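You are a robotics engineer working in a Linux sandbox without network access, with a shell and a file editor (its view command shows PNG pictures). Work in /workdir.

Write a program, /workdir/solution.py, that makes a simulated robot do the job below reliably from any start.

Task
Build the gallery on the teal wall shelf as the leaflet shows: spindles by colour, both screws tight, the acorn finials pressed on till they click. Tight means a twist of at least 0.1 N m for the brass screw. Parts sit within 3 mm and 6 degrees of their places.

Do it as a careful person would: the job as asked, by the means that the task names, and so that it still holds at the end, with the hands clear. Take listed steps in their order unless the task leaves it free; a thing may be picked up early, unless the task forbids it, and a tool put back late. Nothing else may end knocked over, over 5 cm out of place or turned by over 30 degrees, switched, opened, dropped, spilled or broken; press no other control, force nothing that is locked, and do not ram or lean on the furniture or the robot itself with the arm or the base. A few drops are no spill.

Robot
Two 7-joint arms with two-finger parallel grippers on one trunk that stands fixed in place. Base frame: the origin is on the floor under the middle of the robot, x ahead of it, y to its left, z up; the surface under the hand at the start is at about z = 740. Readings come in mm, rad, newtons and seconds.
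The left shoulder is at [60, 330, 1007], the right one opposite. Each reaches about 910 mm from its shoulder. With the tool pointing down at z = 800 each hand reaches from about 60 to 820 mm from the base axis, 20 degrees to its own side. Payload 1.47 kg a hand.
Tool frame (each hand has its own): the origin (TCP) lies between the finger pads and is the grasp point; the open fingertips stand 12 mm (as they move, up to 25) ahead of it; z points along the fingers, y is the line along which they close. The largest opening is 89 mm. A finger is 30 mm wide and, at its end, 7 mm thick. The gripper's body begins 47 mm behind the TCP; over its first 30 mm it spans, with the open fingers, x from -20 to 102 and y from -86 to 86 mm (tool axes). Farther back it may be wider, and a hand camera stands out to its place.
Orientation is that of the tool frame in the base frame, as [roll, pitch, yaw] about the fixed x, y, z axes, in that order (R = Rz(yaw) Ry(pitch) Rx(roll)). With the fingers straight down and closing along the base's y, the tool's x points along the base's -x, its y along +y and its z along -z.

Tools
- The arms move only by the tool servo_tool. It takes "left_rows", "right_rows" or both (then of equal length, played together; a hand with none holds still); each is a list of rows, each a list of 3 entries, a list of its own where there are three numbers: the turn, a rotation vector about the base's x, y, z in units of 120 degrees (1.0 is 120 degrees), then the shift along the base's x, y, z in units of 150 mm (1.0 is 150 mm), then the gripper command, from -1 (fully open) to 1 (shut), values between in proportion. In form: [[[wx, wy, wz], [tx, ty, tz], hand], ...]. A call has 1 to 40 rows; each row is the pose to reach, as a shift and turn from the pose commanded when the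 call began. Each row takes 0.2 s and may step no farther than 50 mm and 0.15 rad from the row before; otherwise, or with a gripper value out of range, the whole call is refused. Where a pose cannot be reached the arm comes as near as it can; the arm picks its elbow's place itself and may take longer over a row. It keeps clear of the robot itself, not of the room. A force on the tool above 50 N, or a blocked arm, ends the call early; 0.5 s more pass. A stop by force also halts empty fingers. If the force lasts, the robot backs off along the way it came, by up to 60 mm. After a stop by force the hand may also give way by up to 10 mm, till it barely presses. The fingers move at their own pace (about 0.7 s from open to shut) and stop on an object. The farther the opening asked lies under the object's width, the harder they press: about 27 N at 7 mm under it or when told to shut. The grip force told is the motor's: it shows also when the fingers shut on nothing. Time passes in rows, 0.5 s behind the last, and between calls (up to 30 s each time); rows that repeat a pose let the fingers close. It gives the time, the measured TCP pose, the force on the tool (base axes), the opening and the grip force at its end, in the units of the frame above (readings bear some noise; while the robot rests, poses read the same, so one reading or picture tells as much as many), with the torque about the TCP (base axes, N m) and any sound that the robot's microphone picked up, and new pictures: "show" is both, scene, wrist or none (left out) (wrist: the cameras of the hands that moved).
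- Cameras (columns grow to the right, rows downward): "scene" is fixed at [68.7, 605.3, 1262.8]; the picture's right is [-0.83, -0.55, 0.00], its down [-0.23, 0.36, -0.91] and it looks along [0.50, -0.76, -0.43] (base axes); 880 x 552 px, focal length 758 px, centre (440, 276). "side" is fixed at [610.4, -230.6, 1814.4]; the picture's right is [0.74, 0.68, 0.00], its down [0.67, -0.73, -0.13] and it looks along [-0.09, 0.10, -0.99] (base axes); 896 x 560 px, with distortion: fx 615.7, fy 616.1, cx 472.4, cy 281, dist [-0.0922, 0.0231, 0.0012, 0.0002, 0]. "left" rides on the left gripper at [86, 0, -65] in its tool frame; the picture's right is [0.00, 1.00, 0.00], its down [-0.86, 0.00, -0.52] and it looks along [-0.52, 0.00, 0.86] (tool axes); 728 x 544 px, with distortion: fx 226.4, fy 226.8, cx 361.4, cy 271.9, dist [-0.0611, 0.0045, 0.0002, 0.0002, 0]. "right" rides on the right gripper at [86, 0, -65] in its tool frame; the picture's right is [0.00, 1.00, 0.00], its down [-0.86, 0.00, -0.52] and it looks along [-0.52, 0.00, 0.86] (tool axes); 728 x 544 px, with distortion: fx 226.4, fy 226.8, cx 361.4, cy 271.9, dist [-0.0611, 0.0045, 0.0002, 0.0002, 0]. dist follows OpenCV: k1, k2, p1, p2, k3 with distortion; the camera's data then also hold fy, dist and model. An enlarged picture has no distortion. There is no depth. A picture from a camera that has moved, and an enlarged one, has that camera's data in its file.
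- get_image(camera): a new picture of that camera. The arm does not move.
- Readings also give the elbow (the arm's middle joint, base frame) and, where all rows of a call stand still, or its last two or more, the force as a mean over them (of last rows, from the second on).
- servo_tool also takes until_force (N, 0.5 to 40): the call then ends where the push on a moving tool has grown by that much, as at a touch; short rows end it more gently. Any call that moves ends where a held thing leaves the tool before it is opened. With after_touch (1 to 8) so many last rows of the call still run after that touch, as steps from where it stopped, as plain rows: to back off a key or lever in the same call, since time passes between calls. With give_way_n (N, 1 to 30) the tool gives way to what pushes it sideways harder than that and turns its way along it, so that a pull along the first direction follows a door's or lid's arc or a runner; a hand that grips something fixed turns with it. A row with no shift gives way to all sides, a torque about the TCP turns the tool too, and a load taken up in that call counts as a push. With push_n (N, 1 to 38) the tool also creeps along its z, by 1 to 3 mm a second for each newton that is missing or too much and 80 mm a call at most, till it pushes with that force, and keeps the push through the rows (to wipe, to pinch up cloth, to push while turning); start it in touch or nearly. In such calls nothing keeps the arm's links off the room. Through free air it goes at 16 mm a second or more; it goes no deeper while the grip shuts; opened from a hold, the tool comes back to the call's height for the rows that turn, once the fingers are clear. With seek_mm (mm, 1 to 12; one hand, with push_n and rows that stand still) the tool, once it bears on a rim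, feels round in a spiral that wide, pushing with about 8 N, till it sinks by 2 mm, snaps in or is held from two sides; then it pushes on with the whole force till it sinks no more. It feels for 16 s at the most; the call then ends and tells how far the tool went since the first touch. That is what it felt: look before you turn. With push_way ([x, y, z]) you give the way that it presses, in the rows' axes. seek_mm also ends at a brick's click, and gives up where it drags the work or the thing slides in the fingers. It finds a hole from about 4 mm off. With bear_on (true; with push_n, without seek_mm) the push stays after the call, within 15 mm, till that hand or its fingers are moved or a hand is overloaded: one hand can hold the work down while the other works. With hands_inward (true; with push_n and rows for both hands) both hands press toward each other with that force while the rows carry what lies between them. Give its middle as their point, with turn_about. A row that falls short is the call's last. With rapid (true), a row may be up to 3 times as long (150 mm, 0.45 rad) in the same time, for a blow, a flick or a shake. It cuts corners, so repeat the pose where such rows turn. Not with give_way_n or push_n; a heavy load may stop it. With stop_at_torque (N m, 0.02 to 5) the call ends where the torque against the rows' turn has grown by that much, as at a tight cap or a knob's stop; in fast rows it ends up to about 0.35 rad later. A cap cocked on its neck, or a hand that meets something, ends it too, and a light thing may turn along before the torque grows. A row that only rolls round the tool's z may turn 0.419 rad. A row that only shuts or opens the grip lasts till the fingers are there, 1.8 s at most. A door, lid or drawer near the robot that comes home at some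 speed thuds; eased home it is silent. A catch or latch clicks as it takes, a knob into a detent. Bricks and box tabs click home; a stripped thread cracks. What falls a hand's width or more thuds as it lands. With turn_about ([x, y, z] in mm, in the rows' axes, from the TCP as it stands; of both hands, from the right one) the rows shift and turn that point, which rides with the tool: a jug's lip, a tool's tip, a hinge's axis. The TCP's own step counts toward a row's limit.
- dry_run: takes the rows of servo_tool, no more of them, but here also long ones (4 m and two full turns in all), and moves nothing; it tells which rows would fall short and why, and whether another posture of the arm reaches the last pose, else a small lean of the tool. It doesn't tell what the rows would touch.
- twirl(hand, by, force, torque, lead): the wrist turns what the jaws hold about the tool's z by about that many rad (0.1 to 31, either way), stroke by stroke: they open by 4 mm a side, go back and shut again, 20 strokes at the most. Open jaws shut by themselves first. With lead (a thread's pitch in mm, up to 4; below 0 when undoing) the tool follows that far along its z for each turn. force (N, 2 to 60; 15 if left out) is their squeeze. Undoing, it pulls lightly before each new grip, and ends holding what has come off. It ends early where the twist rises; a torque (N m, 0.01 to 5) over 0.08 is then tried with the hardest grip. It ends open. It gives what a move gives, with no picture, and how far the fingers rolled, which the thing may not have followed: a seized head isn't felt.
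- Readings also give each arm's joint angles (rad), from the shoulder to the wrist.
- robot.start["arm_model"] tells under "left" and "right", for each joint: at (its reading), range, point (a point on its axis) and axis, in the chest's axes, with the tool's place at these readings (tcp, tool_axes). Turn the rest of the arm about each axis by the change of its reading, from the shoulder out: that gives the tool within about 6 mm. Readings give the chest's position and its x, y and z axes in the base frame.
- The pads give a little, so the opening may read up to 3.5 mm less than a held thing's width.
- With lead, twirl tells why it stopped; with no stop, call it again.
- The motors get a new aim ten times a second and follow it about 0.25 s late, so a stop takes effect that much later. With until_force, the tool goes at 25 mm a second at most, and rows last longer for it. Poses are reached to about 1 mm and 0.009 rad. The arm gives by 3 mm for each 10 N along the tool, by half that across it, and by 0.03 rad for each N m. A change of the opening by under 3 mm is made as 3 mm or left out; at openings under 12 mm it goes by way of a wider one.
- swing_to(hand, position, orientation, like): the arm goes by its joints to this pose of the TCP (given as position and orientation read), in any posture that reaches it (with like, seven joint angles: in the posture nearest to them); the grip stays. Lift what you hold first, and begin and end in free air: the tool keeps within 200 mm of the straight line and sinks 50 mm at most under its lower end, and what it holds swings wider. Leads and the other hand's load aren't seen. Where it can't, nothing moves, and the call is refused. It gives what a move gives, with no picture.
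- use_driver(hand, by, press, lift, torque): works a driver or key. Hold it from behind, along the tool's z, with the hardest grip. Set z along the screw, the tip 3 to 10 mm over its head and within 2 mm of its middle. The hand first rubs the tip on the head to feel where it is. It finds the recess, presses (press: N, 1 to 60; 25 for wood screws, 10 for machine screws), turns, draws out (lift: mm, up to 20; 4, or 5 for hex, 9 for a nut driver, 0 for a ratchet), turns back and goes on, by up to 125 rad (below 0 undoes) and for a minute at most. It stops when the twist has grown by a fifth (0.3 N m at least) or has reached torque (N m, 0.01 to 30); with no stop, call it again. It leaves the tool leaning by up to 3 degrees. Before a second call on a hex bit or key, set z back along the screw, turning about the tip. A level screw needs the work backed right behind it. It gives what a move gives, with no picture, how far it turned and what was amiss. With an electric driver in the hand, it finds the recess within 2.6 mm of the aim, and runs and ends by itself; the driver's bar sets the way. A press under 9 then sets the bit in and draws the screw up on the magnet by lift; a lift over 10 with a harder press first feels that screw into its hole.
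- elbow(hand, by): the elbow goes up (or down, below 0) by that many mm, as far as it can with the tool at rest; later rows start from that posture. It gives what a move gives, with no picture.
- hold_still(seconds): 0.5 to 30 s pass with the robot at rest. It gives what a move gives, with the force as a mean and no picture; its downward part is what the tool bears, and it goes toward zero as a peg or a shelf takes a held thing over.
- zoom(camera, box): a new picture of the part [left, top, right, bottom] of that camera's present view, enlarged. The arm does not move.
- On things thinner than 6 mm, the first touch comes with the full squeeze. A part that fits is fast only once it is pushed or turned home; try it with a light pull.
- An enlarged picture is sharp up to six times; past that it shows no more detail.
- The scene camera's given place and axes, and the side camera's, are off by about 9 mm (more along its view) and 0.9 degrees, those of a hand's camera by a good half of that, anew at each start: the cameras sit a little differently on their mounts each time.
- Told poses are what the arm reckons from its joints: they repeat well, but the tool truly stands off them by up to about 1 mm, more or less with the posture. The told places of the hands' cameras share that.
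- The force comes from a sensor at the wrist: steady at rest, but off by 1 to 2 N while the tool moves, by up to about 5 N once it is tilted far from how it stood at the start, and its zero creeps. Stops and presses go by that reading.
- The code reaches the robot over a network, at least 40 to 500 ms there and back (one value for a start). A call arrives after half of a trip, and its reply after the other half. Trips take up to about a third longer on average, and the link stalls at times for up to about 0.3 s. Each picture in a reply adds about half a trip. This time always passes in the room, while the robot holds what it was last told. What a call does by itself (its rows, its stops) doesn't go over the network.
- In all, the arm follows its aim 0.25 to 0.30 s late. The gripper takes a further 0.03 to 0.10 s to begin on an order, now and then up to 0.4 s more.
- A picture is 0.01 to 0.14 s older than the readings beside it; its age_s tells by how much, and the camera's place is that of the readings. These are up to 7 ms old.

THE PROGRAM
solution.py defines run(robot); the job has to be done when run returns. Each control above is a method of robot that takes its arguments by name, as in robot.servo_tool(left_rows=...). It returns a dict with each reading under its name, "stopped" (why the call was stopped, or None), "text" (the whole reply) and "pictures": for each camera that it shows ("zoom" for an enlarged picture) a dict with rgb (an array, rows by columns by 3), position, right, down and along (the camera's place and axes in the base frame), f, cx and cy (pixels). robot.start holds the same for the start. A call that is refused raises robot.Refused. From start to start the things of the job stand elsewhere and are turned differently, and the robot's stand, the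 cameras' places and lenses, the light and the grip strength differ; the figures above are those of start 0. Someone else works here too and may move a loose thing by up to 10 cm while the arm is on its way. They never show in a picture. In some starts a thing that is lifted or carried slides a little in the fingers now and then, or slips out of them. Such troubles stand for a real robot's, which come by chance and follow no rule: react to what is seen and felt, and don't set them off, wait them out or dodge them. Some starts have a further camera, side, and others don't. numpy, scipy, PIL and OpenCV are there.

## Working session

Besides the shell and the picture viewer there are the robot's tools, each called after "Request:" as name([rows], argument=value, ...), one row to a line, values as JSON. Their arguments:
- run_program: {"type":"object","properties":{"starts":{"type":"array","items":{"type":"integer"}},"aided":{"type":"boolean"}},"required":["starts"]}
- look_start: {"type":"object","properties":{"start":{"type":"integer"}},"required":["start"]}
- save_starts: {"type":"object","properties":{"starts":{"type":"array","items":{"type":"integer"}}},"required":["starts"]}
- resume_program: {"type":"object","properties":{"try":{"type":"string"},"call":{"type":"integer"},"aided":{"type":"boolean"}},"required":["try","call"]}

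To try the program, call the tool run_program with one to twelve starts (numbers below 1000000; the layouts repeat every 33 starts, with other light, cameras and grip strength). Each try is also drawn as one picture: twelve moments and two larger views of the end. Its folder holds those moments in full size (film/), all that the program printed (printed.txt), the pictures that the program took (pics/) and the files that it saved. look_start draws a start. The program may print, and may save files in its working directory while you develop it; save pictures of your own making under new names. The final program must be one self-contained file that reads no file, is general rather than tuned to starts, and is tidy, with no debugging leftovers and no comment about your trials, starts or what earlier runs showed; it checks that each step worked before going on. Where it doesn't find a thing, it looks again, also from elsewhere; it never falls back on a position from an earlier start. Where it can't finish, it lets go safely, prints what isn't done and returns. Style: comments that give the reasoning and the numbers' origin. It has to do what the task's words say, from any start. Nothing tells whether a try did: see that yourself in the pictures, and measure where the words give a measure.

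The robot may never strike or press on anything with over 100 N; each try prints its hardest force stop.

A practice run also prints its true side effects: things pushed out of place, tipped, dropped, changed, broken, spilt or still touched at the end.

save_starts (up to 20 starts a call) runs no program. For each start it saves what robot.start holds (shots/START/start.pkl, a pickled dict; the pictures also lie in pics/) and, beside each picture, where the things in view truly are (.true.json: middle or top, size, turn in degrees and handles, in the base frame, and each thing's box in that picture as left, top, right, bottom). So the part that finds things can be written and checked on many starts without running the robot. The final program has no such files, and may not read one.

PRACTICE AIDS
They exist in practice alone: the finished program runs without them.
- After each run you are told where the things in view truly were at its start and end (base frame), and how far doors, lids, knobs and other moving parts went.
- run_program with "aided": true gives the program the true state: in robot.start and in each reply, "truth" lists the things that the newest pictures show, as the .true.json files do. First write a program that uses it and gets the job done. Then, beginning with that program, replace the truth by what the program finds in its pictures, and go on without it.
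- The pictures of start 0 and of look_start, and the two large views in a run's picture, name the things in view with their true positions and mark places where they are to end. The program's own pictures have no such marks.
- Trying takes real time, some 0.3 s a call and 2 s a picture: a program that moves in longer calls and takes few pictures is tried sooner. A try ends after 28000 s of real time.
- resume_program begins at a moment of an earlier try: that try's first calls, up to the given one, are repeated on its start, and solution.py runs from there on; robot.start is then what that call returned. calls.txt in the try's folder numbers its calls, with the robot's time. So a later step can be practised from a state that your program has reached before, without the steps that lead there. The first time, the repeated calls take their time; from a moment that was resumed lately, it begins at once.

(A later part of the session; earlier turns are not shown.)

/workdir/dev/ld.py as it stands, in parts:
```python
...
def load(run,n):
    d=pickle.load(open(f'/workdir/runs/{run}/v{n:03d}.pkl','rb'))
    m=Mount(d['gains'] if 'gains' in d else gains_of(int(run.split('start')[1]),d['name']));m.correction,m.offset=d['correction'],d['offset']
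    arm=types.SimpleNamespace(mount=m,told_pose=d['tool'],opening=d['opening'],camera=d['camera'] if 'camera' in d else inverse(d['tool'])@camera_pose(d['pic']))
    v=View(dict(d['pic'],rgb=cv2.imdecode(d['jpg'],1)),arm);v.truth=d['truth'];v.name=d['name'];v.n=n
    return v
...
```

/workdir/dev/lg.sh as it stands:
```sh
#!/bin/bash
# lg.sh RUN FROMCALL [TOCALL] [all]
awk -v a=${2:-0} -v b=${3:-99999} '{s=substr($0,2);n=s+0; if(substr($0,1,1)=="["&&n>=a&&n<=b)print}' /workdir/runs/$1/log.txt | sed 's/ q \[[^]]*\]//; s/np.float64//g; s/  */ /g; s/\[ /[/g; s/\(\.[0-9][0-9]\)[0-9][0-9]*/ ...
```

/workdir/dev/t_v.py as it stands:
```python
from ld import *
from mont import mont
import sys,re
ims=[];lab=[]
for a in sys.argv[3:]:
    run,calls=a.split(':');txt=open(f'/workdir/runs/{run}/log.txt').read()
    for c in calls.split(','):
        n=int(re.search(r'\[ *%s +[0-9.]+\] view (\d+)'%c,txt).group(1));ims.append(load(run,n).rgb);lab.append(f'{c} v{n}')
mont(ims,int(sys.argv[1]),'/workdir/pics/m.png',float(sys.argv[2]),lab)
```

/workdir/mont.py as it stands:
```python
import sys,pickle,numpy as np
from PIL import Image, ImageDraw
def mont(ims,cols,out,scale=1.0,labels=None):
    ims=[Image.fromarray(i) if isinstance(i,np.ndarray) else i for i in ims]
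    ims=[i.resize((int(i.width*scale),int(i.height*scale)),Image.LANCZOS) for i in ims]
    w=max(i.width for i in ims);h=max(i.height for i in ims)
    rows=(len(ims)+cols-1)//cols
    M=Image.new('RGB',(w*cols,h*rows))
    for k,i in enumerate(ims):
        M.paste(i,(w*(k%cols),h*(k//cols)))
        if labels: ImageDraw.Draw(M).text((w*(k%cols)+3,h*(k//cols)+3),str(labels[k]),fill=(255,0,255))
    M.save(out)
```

```bash
cd /workdir; W=170 dev/lg.sh 023_start7 268 282 | cut -c1-170; W=170 dev/lg.sh 023_start7 450 530 | cut -c1-170 | grep -v settled
```

```text
273 settled [0.14 0.05 -0.53] [-3.69 -1.47 -3.71]
273 held [0.29 0.26 0.23 0.15 0.17 0.22] [0.41 -0.25 0.05] [-0.05 -1.1 -0.03]
273 seat [1. 69.96] [0.39 -0.47 -0. ] [-0.04 0.03 -0.02]
276 settled [-0.17 0.33 -0.45] [-0.51 -2.27 -2.91]
276 held [0.38 0.28 0.33 0.33 0.23 0.31] [0.19 0.03 0.16] [0. 0.8 0. ]
276 seat [0.95 42.85] [0.38 -0.4 -0.01] [-0.01 -0.01 0.6 ]
278 r sv 5 {'until_force': 6} p [658.4 -41.1 800.3] yaw -90 tilt 22 w 21.1 27.7 F [-0.6 -0.3 1.4] T [0.04 -0.07 0.02] 
278 peck 0 [0.61 0.66 -3.91] [-0.6 -0.3 1.4]
278 INSERTED ferrule [0.63 0.64 -3.91] [-0.6 -0.3 1.4] None
282 seat [1. 27.21] [0.29 -0.34 -0.01] [0.01 -0. 0.07]
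282 SEATED? ferrule 0.84 155 [0.2 1.09 2.15] [4.8 0.4 -0.37]
282 CHECKPOINT 282 7 cpu 121
451 r sv 7 {'until_force': 10} p [658.7 -128.8 877.8] yaw 90 tilt 1 w 24.1 28.3 F [-0.5 0.2 0.5] T [0.01 -0.05 0.01] STOP7 force 
451 peck 5 [0.37 -0.61 4.71] [-0.5 0.2 0.5]
453 r sv 7 {'until_force': 10} p [658.2 -127.4 878. ] yaw 91 tilt 1 w 24.1 27.7 F [-0.6 0.4 0.8] T [0.04 -0.06 0. ] STOP7 force 
453 peck 6 [-0.13 0.79 4.91] [-0.6 0.4 0.8]
455 r sv 7 {'until_force': 10} p [657.8 -129.4 877.9] yaw 90 tilt 1 w 24.1 27.8 F [-0.3 0.3 0.2] T [-0.03 -0.07 0.02] STOP7 force 
455 peck 7 [-0.53 -1.21 4.81] [-0.3 0.3 0.2]
457 r sv 7 {'until_force': 10} p [659.2 -128.1 877.8] yaw 90 tilt 1 w 24.1 28.4 F [-0.6 0.2 0.5] T [-0.01 -0.02 -0.03] STOP7 force 
457 peck 8 [0.87 0.09 4.71] [-0.6 0.2 0.5]
459 r sv 7 {'until_force': 10} p [658.2 -127.6 878. ] yaw 90 tilt 1 w 24.1 28.3 F [-0.8 0. 0.6] T [0.11 -0.09 -0.01] STOP7 force 
459 peck 9 [-0.13 0.59 4.91] [-0.8 0. 0.6]
462 held [0.37 0.26 0.24 0.24 0.31 0.4 ] [0.29 0.3 9.9 ] [0.06 -3.64 0.14]
465 held [0.34 0.27 0.23 0.31 0.3 0.26] [0.19 0.12 -0.26] [0.01 -0.08 0.08]
467 r sv 8 {'until_force': 10} p [656.7 -131.1 877.5] yaw 91 tilt 4 w 24.1 28.2 F [-0.8 0.4 3.2] T [-0.44 -0.09 -0.01] 
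467 peck 0 [-1.17 0.08 -5.08] [-0.8 0.4 3.2]
467 INSERTED rail [-1.26 -0.38 -5.12] [-0.8 0.4 3.2] None
471 seat [0. 0.] [0. 0. 0.] [0. 0. 0.]
471 SEATED? rail 0.58 715 [-0.49 0.01 2.54] [1.75 -0.5 0.48]
471 CHECKPOINT 471 13 cpu 170
478 inspect screw [728.51 -351.91 753.54] [0.85 0.51 0.12] [1. 94.68 0.11] moved [0.11 -0.15 -0.02]
478 plan right Hold 2.9 [746.81 -340.83 775.07] yaw 31 tilt 0 18.8 -> [657.9 -262.63 837.69] yaw 60 tilt 83
482 approach [728.57 -351.97 753.17] [0.85 0.51 0.13] 0.48 0.42
482 TROUBLE the screw is not under the fingers
482 CHECKPOINT 482 13 cpu 173
487 inspect screw [722.24 -424.01 753.53] [-0.89 -0.44 0.12] [1. 94.98 0.17] moved [0.27 -0.48 -0.02]
487 plan right Hold 4.4 [719.18 -425.54 775.78] yaw -154 tilt -0 18.8 -> [509.67 10.63 751.92] yaw -90 tilt -0
491 approach [721.96 -423.55 752.6 ] [-0.89 -0.44 0.12] 0.99 1.10
492 r sv 4 {'until_force': 4} p [719. -425.7 774.9] yaw -154 tilt 0 w 19.0 0.0 F [-0.4 0.2 -0.3] T [-0.04 -0.04 -0.01] 
493 picked [-17.06 0.53 23.99] [0.99 -0. -0.12] [-0.3 0.3 0. ]
498 r sv 6 {'until_force': 3} p [510. -6.4 775.1] yaw -90 tilt 0 w 10.5 28.1 F [-0.3 0.5 0.5] T [-0.06 -0.08 -0.01] STOP6 force 
500 CHECKPOINT 500 13 cpu 178
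505 inspect screw [509.74 -2.94 752.69] [0.01 -0.99 0.12] [1. 96.88 0.24] moved [-0.23 -0.19 -0.01]
505 plan right Hold 2.7 [510.06 -24.43 775.62] yaw -89 tilt -0 22.8 -> [657.9 -262.63 837.69] yaw 60 tilt 83
509 approach [509.5 -2.96 752.65] [0.02 -0.99 0.12] 0.98 0.30
510 r sv 3 {'until_force': 4} p [509.1 -24.4 776. ] yaw -89 tilt -0 w 22.4 0.2 F [-0.5 0.3 -0.1] T [-0.05 -0.07 -0.01] 
511 picked [-34.65 -0.79 25.34] [0.99 -0. -0.13] [-0.8 0.2 0.1]
518 held [0.99 0.62 0.5 0.41 0.41 0.44 0.92 0.72 0.63 0.58 0.5 ] [-0.31 -0.25 -0.07] [0.17 0.29 1.27]
518 seat [0.35 172.28] [0.46 0.16 0.03] [-1.05 -1.61 -0.24]
521 held [0.97 0.62 0.47 0.42 0.4 0.34 0.7 0.7 0.54 0.55 0.51] [-0.15 0.01 0.1 ] [0.06 -0.06 0.41]
521 seat [0.4 163.86] [0.54 0.23 0.02] [-0.21 -1.12 1.64]
523 r sv 13 {'until_force': 8} p [648.7 -279.1 875.8] yaw 60 tilt 83 w 10.9 27.4 F [-2.2 0.1 1. ] T [-0.03 -0.01 -0.29] STOP13 force 
523 peck 0 [0.96 0.86 -0.06] [-2.2 0.1 1. ]
523 INSERTED screw [0.98 1.07 0.04] [-2.2 0.1 1. ] None
527 seat [0.36 214.74] [0.28 0.67 0.03] [-0.49 -2.13 -4.23]
527 SEATED? screw 0.95 93 [0.47 -0.08 -0.17] [-1.41 1.33 -0. ]
527 CHECKPOINT 527 14 cpu 188
```

```bash
cd /workdir; grep -h -B12 -E "SEATED\? blue spindle 0.[56]" runs/023_start*/log.txt | grep -E "SEATED|INSERTED|seat " | cut -c1-150; grep -l -E "SEATED\? blue spindle 0.[56]" runs/023_start*/log.txt; grep -E "SEATED\? finial 0.[23]" runs/023_start*/log.txt | cut -c1-150;  for s in 0 2 3 4 5 6 7 8 9 10 11 13; do awk -v s=$s '/peck/{n++} /INSERTED/{printf "%s%d ", substr($(NF>3?4:3),1,0), n; k=$0; sub(/.*INSERTED /,"",k); printf "%s:", substr(k,1,2); n=0} /TROUBLE.*go in/{printf "X%d ",n;n=0} END{print " <-" s}' runs/023_start$s/log.txt | sed 's/\([0-9]*\) \([a-z][a-z]\):/\2\1 /g'; done
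```

```text
[449  850.2] seat [  0.7  193.15] [1.33 0.89 0.3 ] [0.01 0.72 6.49]
[451  856.2] INSERTED blue spindle [-0.14  0.14 -1.76] [-3.  -1.4  7.6] None
[455  861.3] seat [ 0.84 87.16] [ 0.62 -1.59  0.11] [-0.01  0.21 -0.2 ]
[455  861.3] SEATED? blue spindle 0.65 130 [ 0.18  1.83 -0.55] [ 2.5   0.33 -0.01]
[286  566.9] seat [  0.86 244.22] [ 1.22 -0.87  0.35] [ 0.53  0.57 -2.28]
[288  573.1] INSERTED blue spindle [ 0.01  0.03 -1.62] [-2.4  0.5  6.6] None
[292  578.0] seat [  0.84 123.57] [1.21 1.91 0.15] [ 0.47  0.06 -2.89]
[292  578.0] SEATED? blue spindle 0.55 121 [ 0.37 -2.09 -0.97] [-4.58  0.81  0.04]
runs/023_start11/log.txt
runs/023_start6/log.txt
runs/023_start10/log.txt:[1296 1942.3] SEATED? finial 0.38 94 [-1.85 -0.19 -1.06] [-1.12  1.67 -0.01]
runs/023_start10/log.txt:[1361 2042.8] SEATED? finial 0.26 107 [ 0.07  0.57 -0.23] [-0.18 -0.43 -0.02]
po1 po2 fe2 fe1 fe3 fe2  <-0
po2 po1 fe1 fe1 fe1 fe1 fe1 or1 bl1 ye1 or1 bl1 ra1 sc1 sc1 fi7 fi0  <-2
po1 po2 fe2 fe1 fe1 fe1  <-3
po1 po1 fe1 fe2 fe1 fe1 fe1 bl1 or1 ye1 or1 bl1 ra1 sc2 sc1 fi8 fi0  <-4
po1 po1 fe1 fe1 fe1 fe1 fe1 bl1 or1 ye1 or1 bl1 ra1 sc1 sc1 fi1 fi5  <-5
po1 po2 fe1 fe1 fe1 fe1 fe1 bl1 or1 X36 or1 bl1  <-6
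po3 po1 fe1 fe1 fe1 fe1 fe1 or1 bl1 or1 ye1 bl2 ra11 sc1 sc1  <-7
po1 po1 fe1 fe1 fe1 fe1 fe1 bl1 or1 ye1 or1  <-8
po1 po1 fe1 fe2 fe1 fe1 fe2 bl1 or1 ye1 or1 bl1 ra1 sc1 sc1 fi8 fi0  <-9
po1 X31 po1 fe1 fe1 fe11 fe1 X31 X31 X31 fe1 bl1 or1 ye1 or1 bl1 ra1 sc1 sc1 fi7 fi0  <-10
po1 po1 fe1 fe1 fe1 fe1 fe3 bl1 or1 or1 bl1 ye2 X31 ra1  <-11
po2 po1 fe1 fe1 fe1 fe1 fe1 bl1 or1 ye1 or1 bl2 ra1 sc1 sc3  <-13
```

```bash
cd /workdir; f(){ W=150 dev/lg.sh 023_start$1 $2 $3 | grep -v -E "settled|sv [0-9]+ \{'until_force': (10|6|8)|peck [1-9]" ; }; f 7 252 272; f 7 428 442; echo ==6; f 6 340 372; echo ==13;  f 13 490 511
```

```text
252 approach [795.49 -203.29 747.27] [0.05 0.01 1. ] 0.47 0.91
252 TROUBLE the ferrule is not under the fingers
252 CHECKPOINT 252 6 cpu 115
259 inspect ferrule [795.31 -202.99 747.31] [0.05 0.01 1. ] [0.74 121.66 0.93] moved [-0.18 0.3 0.04]
259 plan right Hold 4.8 [802.7 -201.08 776.46] yaw 15 tilt 12 34 -> [657.66 -39.63 766.19] yaw -90 tilt 15
265 approach [795.44 -203.2 746.69] [0.17 0.03 0.98] 0.58 1.23
266 r sv 3 {'until_force': 4} p [803.2 -201.2 776.3] yaw 14 tilt 12 w 34.0 0.3 F [-1.2 0. 0.5] T [-0.03 -0.09 -0.03] 
267 picked [-16.64 -0.29 34.3 ] [0.38 0.02 -0.93] [0.1 -0.8 1.2]
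430 approach [546.37 17.46 757.04] [0. 0. 1.] 0.64 0.63
431 r sv 3 {'until_force': 4} p [546.9 17.3 782.7] yaw 73 tilt -0 w 36.0 0.1 F [-0.6 0.2 0.1] T [-0.05 -0.07 0. ] 
432 picked [-0.14 -0.49 33.66] [0. -0. -1.] [-0.1 0.4 0.1]
436 held [0.45 0.36 0.3 0.25 0.14 0.12] [-0. 0.06 0.24] [0.02 -0.14 -0.04]
436 seat [0.95 305.16] [0.72 -0.24 -0.41] [-1.09 -0.05 0.82]
439 held [0.59 0.5 0.47 0.4 0.34 0.32] [-0.01 0.06 0.42] [0.02 -0.82 0.17]
441 peck 0 [1.07 0.39 5.01] [-0.6 0.1 0.8]
==6
340 held [0.42 0.41 0.47 0.35 0.38 0.35] [-0.49 0.05 3.58] [0.48 -2.82 0.03]
340 seat [0.77 233.07] [0.97 -0.24 -0.23] [-1.98 0.53 -2.48]
342 peck 0 [0.61 -0.84 6.68] [0.3 -1.7 0.4]
363 held [0.5 0.4 0.33 0.28 0.45 0.42] [-0.29 -0.02 -0.35] [0. -0.85 0. ]
363 seat [0.72 236.27] [1.11 0.62 -0.43] [-3.28 0.46 -1.24]
366 held [0.46 0.36 0.38 0.32 0.44 0.41] [-0.01 0.02 0.11] [-0.02 -0.01 0. ]
366 seat [0.7 233.49] [1.13 -0.1 -0.16] [-1.43 0.29 -1.8 ]
368 peck 0 [-0.02 -0.51 5.55] [0.4 -0.5 -0.2]
==13
491 approach [484.31 -1.77 753.52] [0.46 -0.88 0.12] 0.98 0.83
492 r sv 4 {'until_force': 4} p [494.4 -21.5 775. ] yaw -63 tilt 0 w 23.2 0.0 F [-0.2 -0.3 0.1] T [0.03 -0.02 0. ] 
493 picked [-35.72 0.22 23.35] [0.99 -0.01 -0.12] [-0.2 -0.2 0. ]
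498 held [0.99 0.62 0.56 0.42 0.5 0.36 0.75 0.61 0.55 0.46 0.52] [-0.12 0.08 0.27] [-0.06 -0.09 -0.49]
498 seat [0.9 161.69] [0.4 -0.47 0.2 ] [0.27 2.03 -4.05]
501 held [0.98 0.58 0.56 0.35 0.34 0.23 0.73 0.65 0.56 0.52 0.51] [-0.2 -0.07 0.11] [-0. -0.22 -0.03]
501 seat [0.95 155.3 ] [0.22 -0.43 0.15] [-0.33 0.62 -5.17]
503 peck 0 [1.04 -1.13 16.54] [0.5 0.1 0.2]
507 INSERTED screw [0.48 -0.55 -1.69] [1.6 -0.5 3.9] None
511 seat [0.45 154.95] [0.21 -0.51 0.04] [-0.16 -2.06 0.31]
511 SEATED? screw 0.17 65 [0.82 -0.45 1.07] [0.74 1.24 -0.01]
511 CHECKPOINT 511 15 cpu 186
```

```bash
cd /workdir; W=150 dev/lg.sh 023_start6 322 338 | cut -c1-150;  W=170 dev/lg.sh 023_start13 502 508 all; cd dev; python3 t_v.py 3 0.62 023_start7:265,273,430,436 023_start6:340,363 023_start13:501,511 023_start7:471
```

```text
325 inspect yellow spindle [565.36 422.33 796.28] [0. 0.01 1. ] [1. 179.83 0.42] moved [-1. 1.15 0.03]
325 plan left Hold 0.4 [565.38 422.41 810.03] yaw 130 tilt -0 30 -> [658.08 72.48 755.59] yaw -75 tilt 0
329 approach [565.16 421.72 797.92] [-0.01 0.01 1. ] 0.99 1.86
330 l sv 9 {'until_force': 4} p [565.1 422. 809.6] yaw 129 tilt -0 w 30.5 0.0 F [0.1 -0.6 0.1] T [0.09 0.04 0.01] 
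331 picked [-0.5 0.41 57.36] [0.01 -0.01 -1. ] [0.3 -0.7 0.2]
337 settled [-0.35 0.04 0.03] [-2.02 -2.2 2.96]
337 held [0.34 0.32 0.29 0.25 0.26 0.36] [0.27 -0.54 10.14] [-0.28 -0.48 -0. ]
337 seat [0.82 271.77] [1. -0.55 -0.14] [-1.15 0.43 -1.87]
502 r sv 1 p [589.4 56.6 896.4] yaw -0 tilt 83 w 10.4 23.0 F [0.4 -0.1 0.6] T [0.01 0.13 0.01] 
503 r sv 13 {'until_force': 8} p [589.7 55.7 893.3] yaw -0 tilt 84 w 10.4 23.2 F [0.5 0.1 0.2] T [0. 0.08 -0.02] STOP6 force 
503 peck 0 [1.04 -1.13 16.54] [0.5 0.1 0.2]
504 r sv 1 p [587.9 57. 894.7] yaw 0 tilt 83 w 10.4 23.0 F [0.6 0.3 0.4] T [0. 0.1 -0.05] 
505 r sv 12 {'until_force': 8} p [589. 57.4 892.1] yaw 0 tilt 83 w 10.7 22.5 F [0.6 0.1 0.7] T [0. 0.14 -0.01] STOP6 force 
505 peck 1 [0.34 0.57 15.34] [0.6 0.1 0.7]
506 r sv 1 p [587.5 56.5 893.9] yaw 0 tilt 83 w 10.7 23.3 F [0.9 -0.2 0.5] T [0.01 0.13 0.04] 
507 r sv 12 {'until_force': 8} p [589.2 56.3 875.1] yaw 0 tilt 83 w 10.4 22.8 F [1.6 -0.5 3.9] T [-0.01 0.14 0.01] 
507 peck 2 [0.54 -0.53 -1.66] [1.6 -0.5 3.9]
507 INSERTED screw [0.48 -0.55 -1.69] [1.6 -0.5 3.9] None
508 r sv 1 p [587.8 57. 872.7] yaw 0 tilt 83 w 18.8 0.0 F [0.7 0.3 3.2] T [-0.02 0.09 0.02] 
```

View /workdir/pics/m.png

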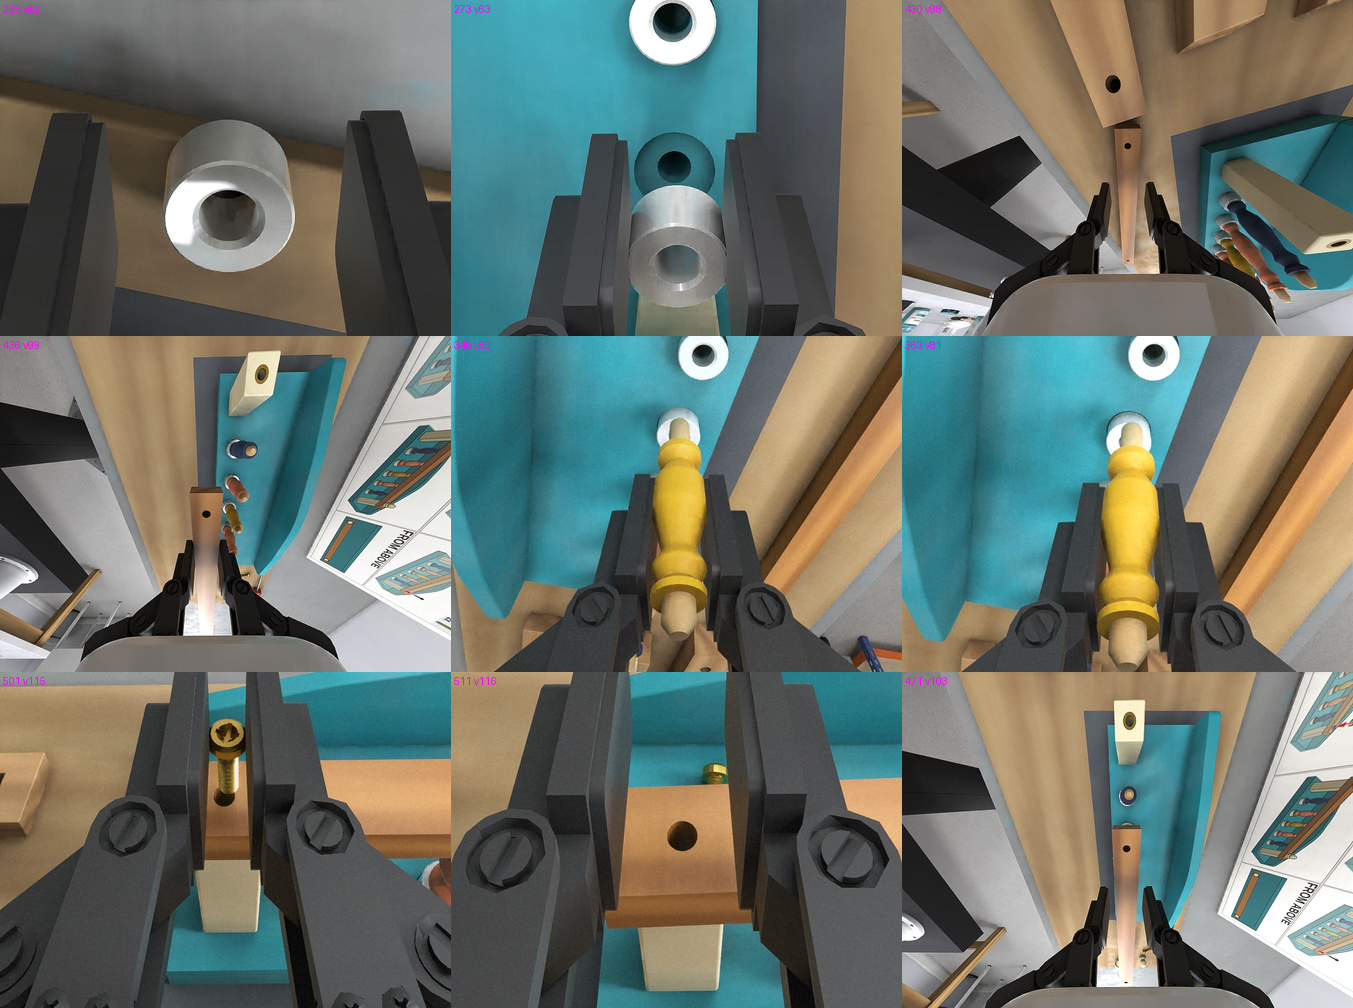

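```bash
cd /workdir; f(){ W=140 dev/lg.sh 023_start$1 $2 $3 | grep -v -E "settled|sv [0-9]+ \{'until_force': (10|6|8)|peck [1-9]|CHECKP" ; }; f 10 100 202 | head -14; f 10 360 463 | head -14; echo == 11; W=140 dev/lg.sh 023_start11 0 2000 | grep -E "TROUBLE" | head -7;  echo == 4; W=140 dev/lg.sh 023_start4 520 640 | grep -E "touch|stroke|head|seat" | tail -12; echo == 9;  W=140 dev/lg.sh 023_start9 0 2000 | grep -E "head|driver " | head -12; echo == 2;  W=140 dev/lg.sh 023_start2 0 2000 | grep -E "head|driver " | head -8
```

```text
100 seat [0.99 184.57] [-0.02 0.13 -0.22] [0.53 0.44 2.08]
100 SEATED? post 1.00 175 [0.43 0.2 0.32] [-0.03 0.18 0.06]
106 inspect post [676.41 352.27 784.34] [0. -0. 1.] [1. 138.5 0.45] moved [0.11 -0.09 0.03]
106 plan left Hold 2.1 [670.29 356.23 820.69] yaw -33 tilt 45 34 -> [659.5 -213.57 755.86] yaw -0 tilt 45
110 approach [676.48 352.65 784.39] [0. -0. 1.] 1.0 0.50
111 l sv 7 {'until_force': 4} p [670.6 356.8 820.1] yaw -33 tilt 45 w 34.1 0.1 F [0.4 0.1 -0.4] T [-0.02 0. -0.02] 
112 picked [-51.44 0.24 61.38] [0.71 0. -0.7 ] [0.4 -0.2 0.4]
118 held [0.99 0.91 0.55 0.72 0.83 0.53] [0.01 -0.1 0.01] [-0.1 -0.52 -0.05]
118 seat [1. 49.5] [0.65 -0.08 0.07] [0.1 -0.05 -1.76]
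121 held [0.94 0.89 0.55 0.68 0.79 0.56] [-0.02 -0.01 -0.09] [-0.01 -0.11 0.02]
121 seat [1. 59.29] [0.84 -0.01 -0.04] [-0.1 -0.03 -0.8 ]
123 peck 0 [0.43 -0.64 14.78] [0.3 0.4 0.5]
144 held [0.94 0.91 0.78 0.56 0.66 0.6 ] [-0.33 -0.03 0.46] [-0.11 -0.68 0.08]
144 seat [1. 56.95] [0.95 -0.29 -0.01] [-0.04 -0.03 -1.06]
363 seat [0.95 102.48] [2.12 -0.36 -0.4 ] [0.53 -0.22 -3.4 ]
363 SEATED? ferrule 0.98 164 [0.02 0.06 -0.17] [0.06 -0.09 0.07]
369 inspect ferrule [498.28 -486.84 753.53] [-0. -0.59 0.8 ] [1. 167.49 0.85] moved [-0.91 -0.2 -0.11]
369 plan right Hold 2.6 [498.18 -500.17 771.59] yaw 90 tilt 36 34 -> [659.69 9.43 767.86] yaw -90 tilt 0
373 approach [498.38 -486.92 754.26] [0. -0.6 0.8] 1.0 0.76
374 r sv 5 {'until_force': 4} p [498. -500.4 771.9] yaw 90 tilt 36 w 33.6 0.2 F [-0.5 0.4 -0.1] T [-0.07 -0.05 -0.04] 
375 picked [0.92 0.06 28.42] [-0.01 0. -1. ] [-0.7 0.4 0.1]
381 held [0.94 0.88 0.88 0.73 0.71 0.53 0.88 0.3 0.22 0.2 0.23] [-0.89 -0.23 0.68] [0.19 -0.27 0.01]
381 seat [0.95 97.49] [2.3 -0.58 -0.16] [-0.11 -0.05 -2.13]
384 held [0.94 0.89 0.74 0.74 0.7 0.53 0.89 0.45 0.41 0.24 0.24] [-0.18 0.04 0.18] [0. -0.13 -0. ]
384 seat [1. 51.59] [2.22 4.25 -0.28] [0.33 -0.35 -1.69]
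386 peck 0 [0.42 -0.07 3.04] [-1. 0. 0.8]
407 held [0.93 0.88 0.72 0.73 0.67 0.52 0.88 0.27 0.22 0.27 0.3 ] [-0.04 0.01 0.01] [-0.04 -0.37 -0.01]
407 seat [0.97 74.31] [2.35 -0.66 -0.15] [0.09 -0.09 -0.92]
== 11
119 TROUBLE a part has slipped out of the left hand
295 TROUBLE no free way for the right hand
315 TROUBLE no free way for the right hand
496 TROUBLE the rail is not under the fingers
598 TROUBLE the rail does not go in
607 TROUBLE the rail is not under the fingers
636 TROUBLE the screw is not where it was
== 4
548 stroke True True 10.8 [('sq', 797, -92), ('br', 849, 43)]
555 stroke True False 10.8 [('sq', 797, -93), ('br', 849, -26)]
562 stroke True False 10.8 [('sq', 797, -93), ('br', 848, 105)]
569 stroke True False 10.8 [('sq', 797, -93), ('br', 848, -123)]
576 stroke True False 10.8 [('sq', 797, -93), ('br', 847, 8)]
583 stroke True False 10.3 [('sq', 797, -93), ('br', 846, 139)]
590 stroke True False 10.8 [('sq', 797, -93), ('br', 846, -90)]
597 stroke True True 10.3 [('sq', 797, -92), ('br', 845, -169)]
604 stroke True True 10.3 [('sq', 797, -92), ('br', 845, -168)]
611 stroke True False 10.3 [('sq', 797, -94), ('br', 846, 169)]
633 head 0.0 [0. 0. 0.]
639 TROUBLE a screw's head is not down on the rail
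== 9
857 inspect screwdriver [723.23 -212.16 762.98] [-0.01 -1. 0.04] [0.79 471.22 1. ] moved [0.68 0.24 -0.12]
871 head 0.0 [0. 0. 0.]
877 TROUBLE a screw's head is not down on the rail
882 inspect screwdriver [723.16 -212.42 761.38] [-0.01 -1. 0.06] [0.78 469.82 1. ] moved [-0.04 -0. -0.12]
892 head 0.0 [0. 0. 0.]
898 TROUBLE a screw's head is not down on the rail
903 inspect screwdriver [722.75 -212.9 760.68] [-0.01 -1. 0.07] [0.85 470.82 1. ] moved [-1.06 -0.03 -0.03]
914 head 0.0 [0. 0. 0.]
920 TROUBLE a screw's head is not down on the rail
925 inspect screwdriver [723.02 -213.37 760.83] [-0.01 -1. 0.06] [0.86 470.92 1. ] moved [-0.9 -0.34 -0.08]
936 head 0.0 [0. 0. 0.]
942 TROUBLE a screw's head is not down on the rail
== 2
708 inspect screwdriver [773.38 -262.65 761.41] [-0. -1. 0.06] [0.82 470.41 1. ] moved [0.61 0.48 -0.17]
718 head 0.0 [0. 0. 0.]
724 TROUBLE a screw's head is not down on the rail
729 inspect screwdriver [773.1 -263.31 760.73] [-0. -1. 0.06] [0.8 451.63 1. ] moved [-0.14 -0.24 -0.01]
739 head 0.08 [2.58 -0.02 -0. ]
745 TROUBLE a screw's head is not down on the rail
750 inspect screwdriver [771.91 -263.5 760.81] [-0.01 -1. 0.06] [0.85 469.83 1. ] moved [-1.11 -0.22 -0.08]
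760 head 0.07 [2.27 -1.81 -0. ]
```

```bash
cd /workdir; W=140 dev/lg.sh 023_start4 480 540 | grep -E "touch|stroke|head" | head -8; W=140 dev/lg.sh 023_start9 857 871 | grep -E "plan|picked|swing |approach"; W=140 dev/lg.sh 023_start11 484 520 | grep -E "inspect|approach|held|seat |peck 0|picked" | head -8; cd dev; python3 t_v.py 3 0.62 023_start10:121,381,384 023_start9:871 023_start2:739 023_start11:496
```

```text
491 touch [0.85 0.31 0.61] yaw 20 tilt -0
497 stroke True True 10.8 [('sq', 797, 93), ('br', 851, -54)]
504 stroke True True 10.3 [('sq', 797, 88), ('br', 851, -115)]
511 stroke True False 10.8 [('sq', 797, 87), ('br', 850, 110)]
521 touch [0.66 0.31 -0.07] yaw -16 tilt -0
527 stroke True False 10.8 [('sq', 797, -94), ('br', 851, -34)]
534 stroke True False 10.8 [('sq', 797, -93), ('br', 850, 97)]
857 plan right Hold 1.7 [722.97 -264.33 775.66] yaw -90 tilt 0 45 -> [607.54 -62.27 857.39] yaw 75 tilt 88
861 approach [723.39 -212.16 761.45] [-0.01 -1. 0.06] 0.91 3.86
861 plan right Hold 1.6 [723.03 -264.41 775.31] yaw -90 tilt -0 45 -> [607.54 -62.27 857.39] yaw -15 tilt 86
865 approach [723.41 -212.13 761.15] [-0.01 -1. 0.07] 0.89 0.78
867 picked [-154.69 -0.9 21.49] [1. 0. -0.07] [0. -0.4 -0.7]
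868 swing 1.7 348 40 [0.4 0.19 0.37 2.21 -2.03 1.15 2.44]
485 seat [0.84 113.85] [0.53 -0.44 -0.15] [-0.23 -0.39 -2.75]
492 inspect rail [476.47 -165.94 757.35] [0. 0. 1.] [0.94 711.33 0.65] moved [0.61 1.53 0.07]
496 approach [476.07 -165.48 757.28] [0.01 0.01 1. ] 0.42 1.32
501 inspect rail [476.25 -165.35 757.35] [0.01 0.01 1. ] [0.93 714.02 0.61] moved [0.18 0.13 0.07]
505 approach [474.67 -162.87 758.13] [0.02 0.04 1. ] 0.62 5.63
509 approach [474.52 -162.76 758.62] [0.03 0.04 1. ] 0.66 1.03
511 picked [-0.11 -0.1 33.5 ] [0. -0.01 -1. ] [0. -0.2 0.4]
515 held [0.66 0.89 0.89 0.82 0.73 0.58] [0.1 0.61 3.09] [0.18 -1.11 -0.11]
```

View /workdir/pics/m.png

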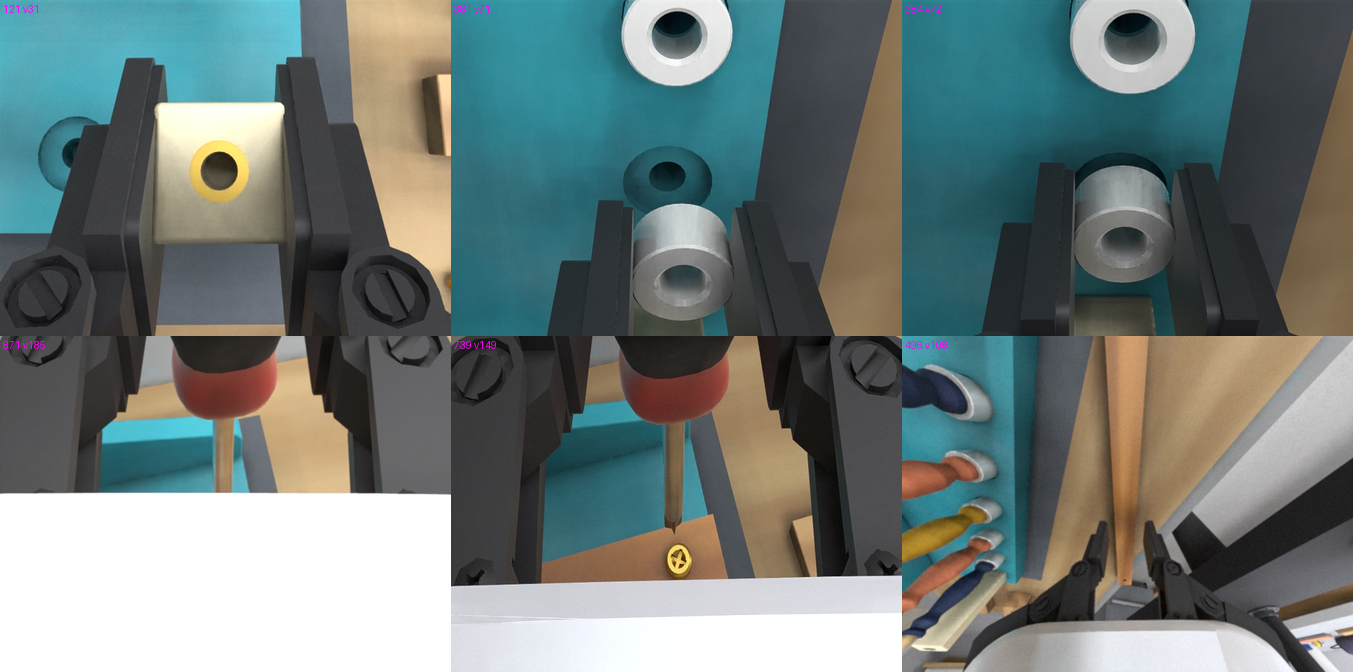

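```bash
cd /workdir; for s in 5 11; do W=150 dev/lg.sh 023_start$s 0 2000 all | grep -B3 "no free way" | grep -v CHECKP | head -16 | cut -c1-130; done; for s in 0 4 10; do W=150 dev/lg.sh 023_start$s 0 2000 all | grep -B5 -m1 "did not arrive" | cut -c1-150; done; grep -B3 -m1 "did not arrive" runs/023_start0/log.txt | grep -o " q \[[^]]*\].*" | cut -c1-200;  grep -B3 -m1 "did not arrive" runs/023_start4/log.txt | grep -o " q \[[^]]*\].*" | cut -c1-200; cd dev; python3 - <<'EOF'
import pickle,glob,numpy as np
np.set_printoptions(precision=1,suppress=True)
for s in (0,2,3,4,5,6,7,8,9,10,11,13):
    d=pickle.load(open(sorted(glob.glob(f'/workdir/runs/023_start{s}/cp*.pkl'))[0],'rb'))
    print(s,[(a[6]@a[0])[:3,3] for a in d['arms']],end='; ')
EOF
```

```text
811 peck 0 [0.1 0. -0.1] [-0.2 -0.5 0.3]
812 r sv 1 p [508.4 -425. 775.7] yaw 165 tilt -4 w 29.4 0.0 F [0. -0.4 -0.3] T [0.05 -0.01 0. ] 
813 r sv 3 p [508. -424.6 811.1] yaw 165 tilt -4 w 29.4 0.1 F [-0.1 -0.6 0.1] T [0.08 -0.02 0.01] 
813 TROUBLE no free way for the right hand
--
829 peck 0 [0. -0.7 0.1] [-0.3 -0.8 0.6]
830 r sv 1 p [509.2 -426.7 774.8] yaw 166 tilt 0 w 29.4 0.0 F [-0.1 -0.8 0.3] T [0.1 -0.03 0. ] 
831 r sv 3 p [509.4 -426.6 810.2] yaw 166 tilt 0 w 29.4 0.1 F [-0.1 -0.5 -0.2] T [0.06 -0.03 0. ] 
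831 TROUBLE no free way for the right hand
--
847 peck 0 [0. 1.1 0.1] [-0.2 -0.9 0.6]
848 r sv 1 p [509.3 -426.6 775.6] yaw 165 tilt 0 w 29.4 0.0 F [0. -0.7 0. ] T [0.09 -0.01 0.01] 
849 r sv 3 p [508.5 -426.5 810.4] yaw 165 tilt 0 w 29.4 0.2 F [-0.1 -0.8 -0.2] T [0.11 -0.02 0. ] 
849 TROUBLE no free way for the right hand
--
865 peck 0 [0.2 -0.2 -0.1] [0.3 -0.7 0.5]
293 peck 0 [0.1 0. -0.7] [0. -0.1 0.4]
294 r sv 1 p [390.9 -433.4 768.8] yaw 174 tilt -15 w 30.0 0.1 F [0.1 -0.2 0. ] T [0.02 0. 0.01] 
295 r sv 3 p [390.2 -433.8 803.1] yaw 174 tilt -15 w 30.0 0.1 F [0.2 -0.2 -0.1] T [0.02 0.01 0.01] 
295 TROUBLE no free way for the right hand
--
313 peck 0 [-0.4 0. -0.5] [0. 0. 0.4]
314 r sv 1 p [389.5 -431.9 767.4] yaw 174 tilt -15 w 29.6 0.0 F [0.1 -0.3 0.1] T [0.03 0.01 0.02] 
315 r sv 3 p [389.9 -432.2 802.2] yaw 174 tilt -15 w 30.0 0.2 F [0. -0.1 0.1] T [0.02 0. 0.01] 
315 TROUBLE no free way for the right hand
283 r sv 3 p [298.6 -276.1 956.7] yaw -75 tilt 19 w 30.3 0.0 F [-1.1 -0.4 0.7] T [0.08 -0.16 0.05] 
285 view 67 right f 414
285 search ferrule [319.86 -332.55 751.19] 1
286 r sv 7 p [140.3 -233. 891.3] yaw -97 tilt 19 w 30.3 0.1 F [-0.9 -0.2 0.2] T [0.05 -0.14 0.03] ["right hand out of reach, approached as far as the 
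287 r sv 2 p [140.4 -232.9 891.3] yaw -97 tilt 19 w 30.3 0.0 F [-0.9 -0.1 0.4] T [0.04 -0.14 0.04] ["right hand out of reach, approached as far as the
287 TROUBLE the right hand did not arrive: out of reach
852 tip touched [0.13 0.28 1.01]
853 r sv 15 {'push_n': 30, 'push_way': [0, 0, -1]} p [616. -111.2 908.6] yaw 23 tilt 2 w 0.0 22.8 F [-1.9 -5. 30.6] T [0.02 0. -0.01] ['heard: snap']
853 pressed [6.13 0.28 -0.59] [-1.9 -5. 30.6] snap
854 r sv 2 p [610.8 -111.2 908.5] yaw 23 tilt 0 w 0.0 22.2 F [-0.7 -1.7 6.4] T [0.08 0.03 -0.02] 
855 r sv 2 p [614.2 -110.9 924.1] yaw 23 tilt 1 w 0.0 22.4 F [0. -1. -0.4] T [0.14 0.01 -0.01] 
855 TROUBLE the right hand did not arrive: out of reach
1368 tip touched [0.52 0.38 -0.09]
1369 r sv 15 {'push_n': 30, 'push_way': [0, 0, -1]} p [665.7 -212.1 909.8] yaw 13 tilt 1 w 0.0 23.3 F [-6.5 -1.4 30.6] T [-0.15 0.56 0.05] 
1369 pressed [4.52 0.68 -0.59] [-6.5 -1.4 30.6] None
1370 r sv 2 p [661.7 -212.4 909.9] yaw 13 tilt -0 w 0.0 22.7 F [-1.4 0.4 4.5] T [-0.05 0.07 0. ] 
1371 r sv 2 p [665.2 -212.3 925.8] yaw 13 tilt 0 w 0.0 23.0 F [-0.7 0.3 -0.6] T [-0.08 -0.09 0.02] 
1371 TROUBLE the right hand did not arrive: out of reach
 q [ 0.2  -1.39  0.83  2.93  0.51  1.69  2.03]  ["right hand out of reach, approached as far as the arm can: row 6 (row 6: the arm would meet the robot's body; short by 33.0 mm and 0.07 rad)"]
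 q [ 0.2  -1.39  0.82  2.93  0.51  1.69  2.03]  ["right hand out of reach, approached as far as the arm can: row 1 (row 1: the arm would meet the robot's body; short by 34.0 mm and 0.07 rad)"]
 q [ 0.12  0.48  0.32  1.6  -0.16  1.09  0.07]  
 q [ 0.12  0.46  0.32  1.58 -0.15  1.1   0.07]  
0 [array([ 86.2,  -3. , -58.1]), array([ 87.1,  -5.7, -69.6])]; 2 [array([ 93. ,   2.2, -71.6]), array([ 88.9,  -1.1, -65.4])]; 3 [array([ 89. ,  -4.4, -64.1]), array([ 83.7,   5.6, -62.8])]; 4 [array([ 84.5,   1.6, -67.9]), array([ 91.2,   2.7, -73.8])]; 5 [array([ 89.9,  -4.3, -70. ]), array([ 85.6,   0.9, -61.2])]; 6 [array([ 84.2,  -1.1, -58.7]), array([ 75.6,  -1.6, -57.4])]; 7 [array([ 85.9,  -2.5, -66.9]), array([ 92.2,  -1.2, -64.2])]; 8 [array([ 83.7,  -0.2, -67.3]), array([ 84.7,  -2.8, -64.5])]; 9 [array([ 81.8,   1.4, -68.2]), array([ 85.6,   0.3, -74.7])]; 10 [array([ 82.3,   1.8, -62.5]), array([ 84.2,  -8.3, -65.7])]; 11 [array([ 90. ,  -5.9, -67.7]), array([ 83.1,  -0.1, -59.1])]; 13 [array([ 85.1,  -2.2, -70.5]), array([ 81. ,   0.6, -63.7])]; 
```

```bash
cd /workdir; W=170 dev/lg.sh 023_start5 780 890 | grep -E "plan|CHECK|picked" | cut -c1-150 | head -14; grep -E "^\[80[5-9]" runs/023_start5/log.txt | grep -o "p \[[^]]*\] yaw [-0-9]* tilt [-0-9]*\| q \[[^]]*\]" | paste - - ;  W=170 dev/lg.sh 023_start11 275 335 | grep -E "plan|CHECK" | cut -c1-150; cat dev/t_plan.py dev/mkworld.py | head -70
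```

```text
795 CHECKPOINT 795 16 cpu 213
800 plan right Hold 3.9 [508.32 -425.25 775.66] yaw 165 tilt -4 33.2 -> [557.77 57.69 855.59] yaw -15 tilt 90
806 picked [-17.91 -0.18 17.26] [1. 0. -0.02] [-0.2 -0.7 -0.2]
813 CHECKPOINT 813 16 cpu 216
818 plan right Hold 3.8 [509.45 -425.89 775.38] yaw 166 tilt -0 33.2 -> [557.77 57.69 855.59] yaw -15 tilt 93
824 picked [-18.12 0.26 14.86] [1. 0. 0.05] [-0.3 -0.6 0.2]
831 CHECKPOINT 831 16 cpu 220
836 plan right Hold 3.8 [509.17 -426.95 775.35] yaw 165 tilt -0 33.2 -> [557.77 57.69 855.59] yaw -15 tilt 93
842 picked [-18.25 0.02 15.06] [1. 0. 0.06] [0.2 -0.5 0.2]
849 CHECKPOINT 849 16 cpu 223
854 plan right Hold 3.9 [508.74 -425.67 775.7 ] yaw 165 tilt -4 33.2 -> [557.77 57.69 855.59] yaw -15 tilt 90
860 picked [-17.54 -0.12 17.36] [1. -0. -0.01] [-0.3 -0.7 0.5]
867 CHECKPOINT 867 16 cpu 226
872 plan right Hold 3.8 [509.67 -425.78 775. ] yaw 165 tilt 0 33.2 -> [557.77 57.69 855.59] yaw -15 tilt 93
p [ 508.3 -424.9  775.9] yaw 165 tilt -4	 q [-1.06  0.4   0.81  2.33 -0.59  0.53 -2.65]
p [ 508.2 -424.9  775.9] yaw 165 tilt -4	 q [-1.06  0.4   0.81  2.33 -0.59  0.53 -2.65]
p [ 507.9 -425.8  816.1] yaw 165 tilt -4	 q [-1.18  0.29  0.95  2.33 -0.42  0.6  -2.78]
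p [ 508.5 -424.6  845.8] yaw 165 tilt -4	 q [-1.25  0.2   1.05  2.32 -0.28  0.66 -2.87]
p [ 508.4 -424.6  816.2] yaw 165 tilt -4	 q [-1.17  0.29  0.95  2.33 -0.42  0.6  -2.77]
276 CHECKPOINT 276 6 cpu 108
281 plan right Hold 5.1 [390.81 -433.6 769.14] yaw 174 tilt -15 34 -> [606.91 -40.03 765.93] yaw 0 tilt 75
295 CHECKPOINT 295 6 cpu 116
301 plan right Hold 5.5 [389.33 -432.28 767.79] yaw 174 tilt -15 34 -> [606.91 -40.03 765.93] yaw 0 tilt 75
315 CHECKPOINT 315 6 cpu 124
321 plan right Hold 5.4 [389.57 -431.83 767.64] yaw 174 tilt -15 34 -> [606.91 -40.03 765.93] yaw 0 tilt 75
from mkworld import *
for i in sys.argv[1:]:
    w=world_of('009_start'+i);arms=arms_of(int(i));print('start',i,w.shelf[:3,3]);T=0;out=[]
    for step in leaflet_steps(w.shelf):
        for k in dict.fromkeys(s.kind for s in step):
            for t in w.loose(k):
                t0=time.time();free=[s for s in step if s.kind is k and s.thing is None];e=plan(arms,t,free,w);T+=time.time()-t0
                head=f'  {k.name:14s} {(t.middle-w.shelf[:3,3]).round()} tilt {np.arccos(t.pose[2,2])/DEG:3.0f}'
                if e is not None and not e.seat.entry:
                    print(head,'RELAY',e.arm.name[0],'%.1f'%e.cost,type(e.hold).__name__,yt(e.pick),'open',e.opening,'->',(e.seat.pose[:3,3]-w.shelf[:3,3]).round(),yt(e.place))
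                    t.pose=e.seat.pose;t.set_aside=True;e=plan(arms,t,free,w);head='      then'
                if e is None or not e.seat.entry:
                    print(head,'NO PLAN');s=[s for s in step if s.kind is k and s.thing is None][0]
                else:
                    s=e.seat
                    if len(sys.argv)==2 or e.cost>4.5: print(head,e.arm.name[0],'%.1f'%e.cost,yt(e.pick),'open',e.opening,'->',(s.pose[1,3]-w.shelf[1,3]).round(),yt(e.place),e.q_pick,e.q_place)
                s.thing=t;t.seat=s;t.pose=s.pose
    print('  time %.0f'%T)
import sys,time
sys.path.insert(0,'/workdir/dev')
from ld import *
KINDS={k.name:k for k in SMALL_KINDS+LONG_KINDS}
def world_of(run):
    import os
    f=f'/workdir/runs/{run}/world.pkl'
    if not os.path.exists(f):
        vs=[load(run,n) for n in SV];S=shelf_of(run);w=World(S);w.find_board(vs)
        for k in LONG_KINDS: w.find_long(k,vs,*((apply(S,(330,0,0)),200) if k is LEAFLETS else (apply(S,(0,0,0)),400)))
        w.find_small(vs)
        pickle.dump((w.shelf,w.board,[(t.kind.name,t.pose,t.merit) for t in w.things]),open(f,'wb'))
    S,B,T=pickle.load(open(f,'rb'));w=World(S);w.board=B
    for n,p,m in T:
        t=Thing(KINDS[n],p);t.merit=m;w.things.append(t)
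    return w
def arms_of(i):
    r=types.SimpleNamespace(start=pickle.load(open(f'/workdir/shots/{i}/start.pkl','rb')))
    return [Arm(r,n) for n in('left','right')]
def yt(p): return 'yaw %4.0f tilt %4.0f'%(azimuth(np.cross(p[:3,1],-UP))/DEG,np.arctan2(p[2,0],-p[2,2])/DEG)
```

```bash
cd /workdir; for s in 2 10 11; do W=150 dev/lg.sh 023_start$s 0 2000 all | grep -B14 -m1 "REFUSED.*slipped" | grep -E " [rl] (sv|swing)|picked|REFUSED" | tail -5 | sed 's/ F \[.*//' ; done;  for s in 0 2 3 4 5 6 7 8 9 10 11 13; do echo -n "$s: "; grep -E "\] held " runs/023_start$s/log.txt | sed 's/.*held \[\([^]]*\)\] \[\([^]]*\)\].*/\2/' | awk '{d=sqrt($1*$1+$3*$3); if(d>2)printf "%.0f,%.0f ",$1,$3} END{print ""}'; done; for s in 0 2 3 4 5 6 7 8 9 10 11 13; do echo -n "$s: "; grep -E "\] approach " runs/023_start$s/log.txt | sed 's/.*\] //' | awk '{if($1<0.85)printf "%.2f ",$1} END{print ""}' | cut -c1-100; done
```

```text
794 r sv 7 p [769.6 -315.8 821. ] yaw -90 tilt -0 w 45.1 0.1
797 r sv 6 {'until_force': 4} p [770.2 -315.2 775.1] yaw -90 tilt -0 w 45.1 0.1
798 r sv 1 p [770.1 -315.6 774.3] yaw -90 tilt -0 w 33.6 26.5
798 picked [-155. 1.27 21.71] [1. -0.01 -0.07] [0. 0.9 0.5]
799 REFUSED sv a part has slipped out of the right hand
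1190 r sv 9 p [772.2 -418.1 829. ] yaw -90 tilt -0 w 45.6 0.1
1193 r sv 6 {'until_force': 4} p [772.4 -418.3 783. ] yaw -90 tilt -0 w 45.6 0.0
1194 r sv 1 p [772.4 -418.2 782. ] yaw -90 tilt -0 w 32.4 27.9
1194 picked [-155.55 0.64 27.43] [1. 0. -0.06] [-0.9 0.5 0.4]
1195 REFUSED sv a part has slipped out of the right hand
111 l sv 7 {'until_force': 4} p [753.1 71.2 818.8] yaw -15 tilt 45 w 34.1 0.0
112 l sv 1 p [753.1 70.8 818.4] yaw -15 tilt 45 w 22.0 28.4
112 picked [-50.26 -0.23 60.44] [0.71 0. -0.7 ] [0.4 0.3 -0.2]
113 l sv 4 p [753.1 70.6 858.3] yaw -15 tilt 45 w 22.0 27.6
114 REFUSED sv a part has slipped out of the left hand
0: 
2: -2,2 -1,3 -1,3 
3: 
4: -2,1 
5: 
6: 0,10 -0,4 -0,3 
7: 0,10 
8: 
9: 
10: 1,4 -0,2 
11: 0,3 
13: 
0: 0.01 
2: 0.72 0.05 
3: 0.45 0.45 0.46 0.46 0.48 0.48 0.47 0.48 
4: 
5: 0.00 
6: 0.70 
7: 0.48 0.58 0.64 0.48 
8: 
9: 0.76 0.70 
10: 
11: 0.54 0.43 0.63 0.67 0.30 
13: 0.01 
```

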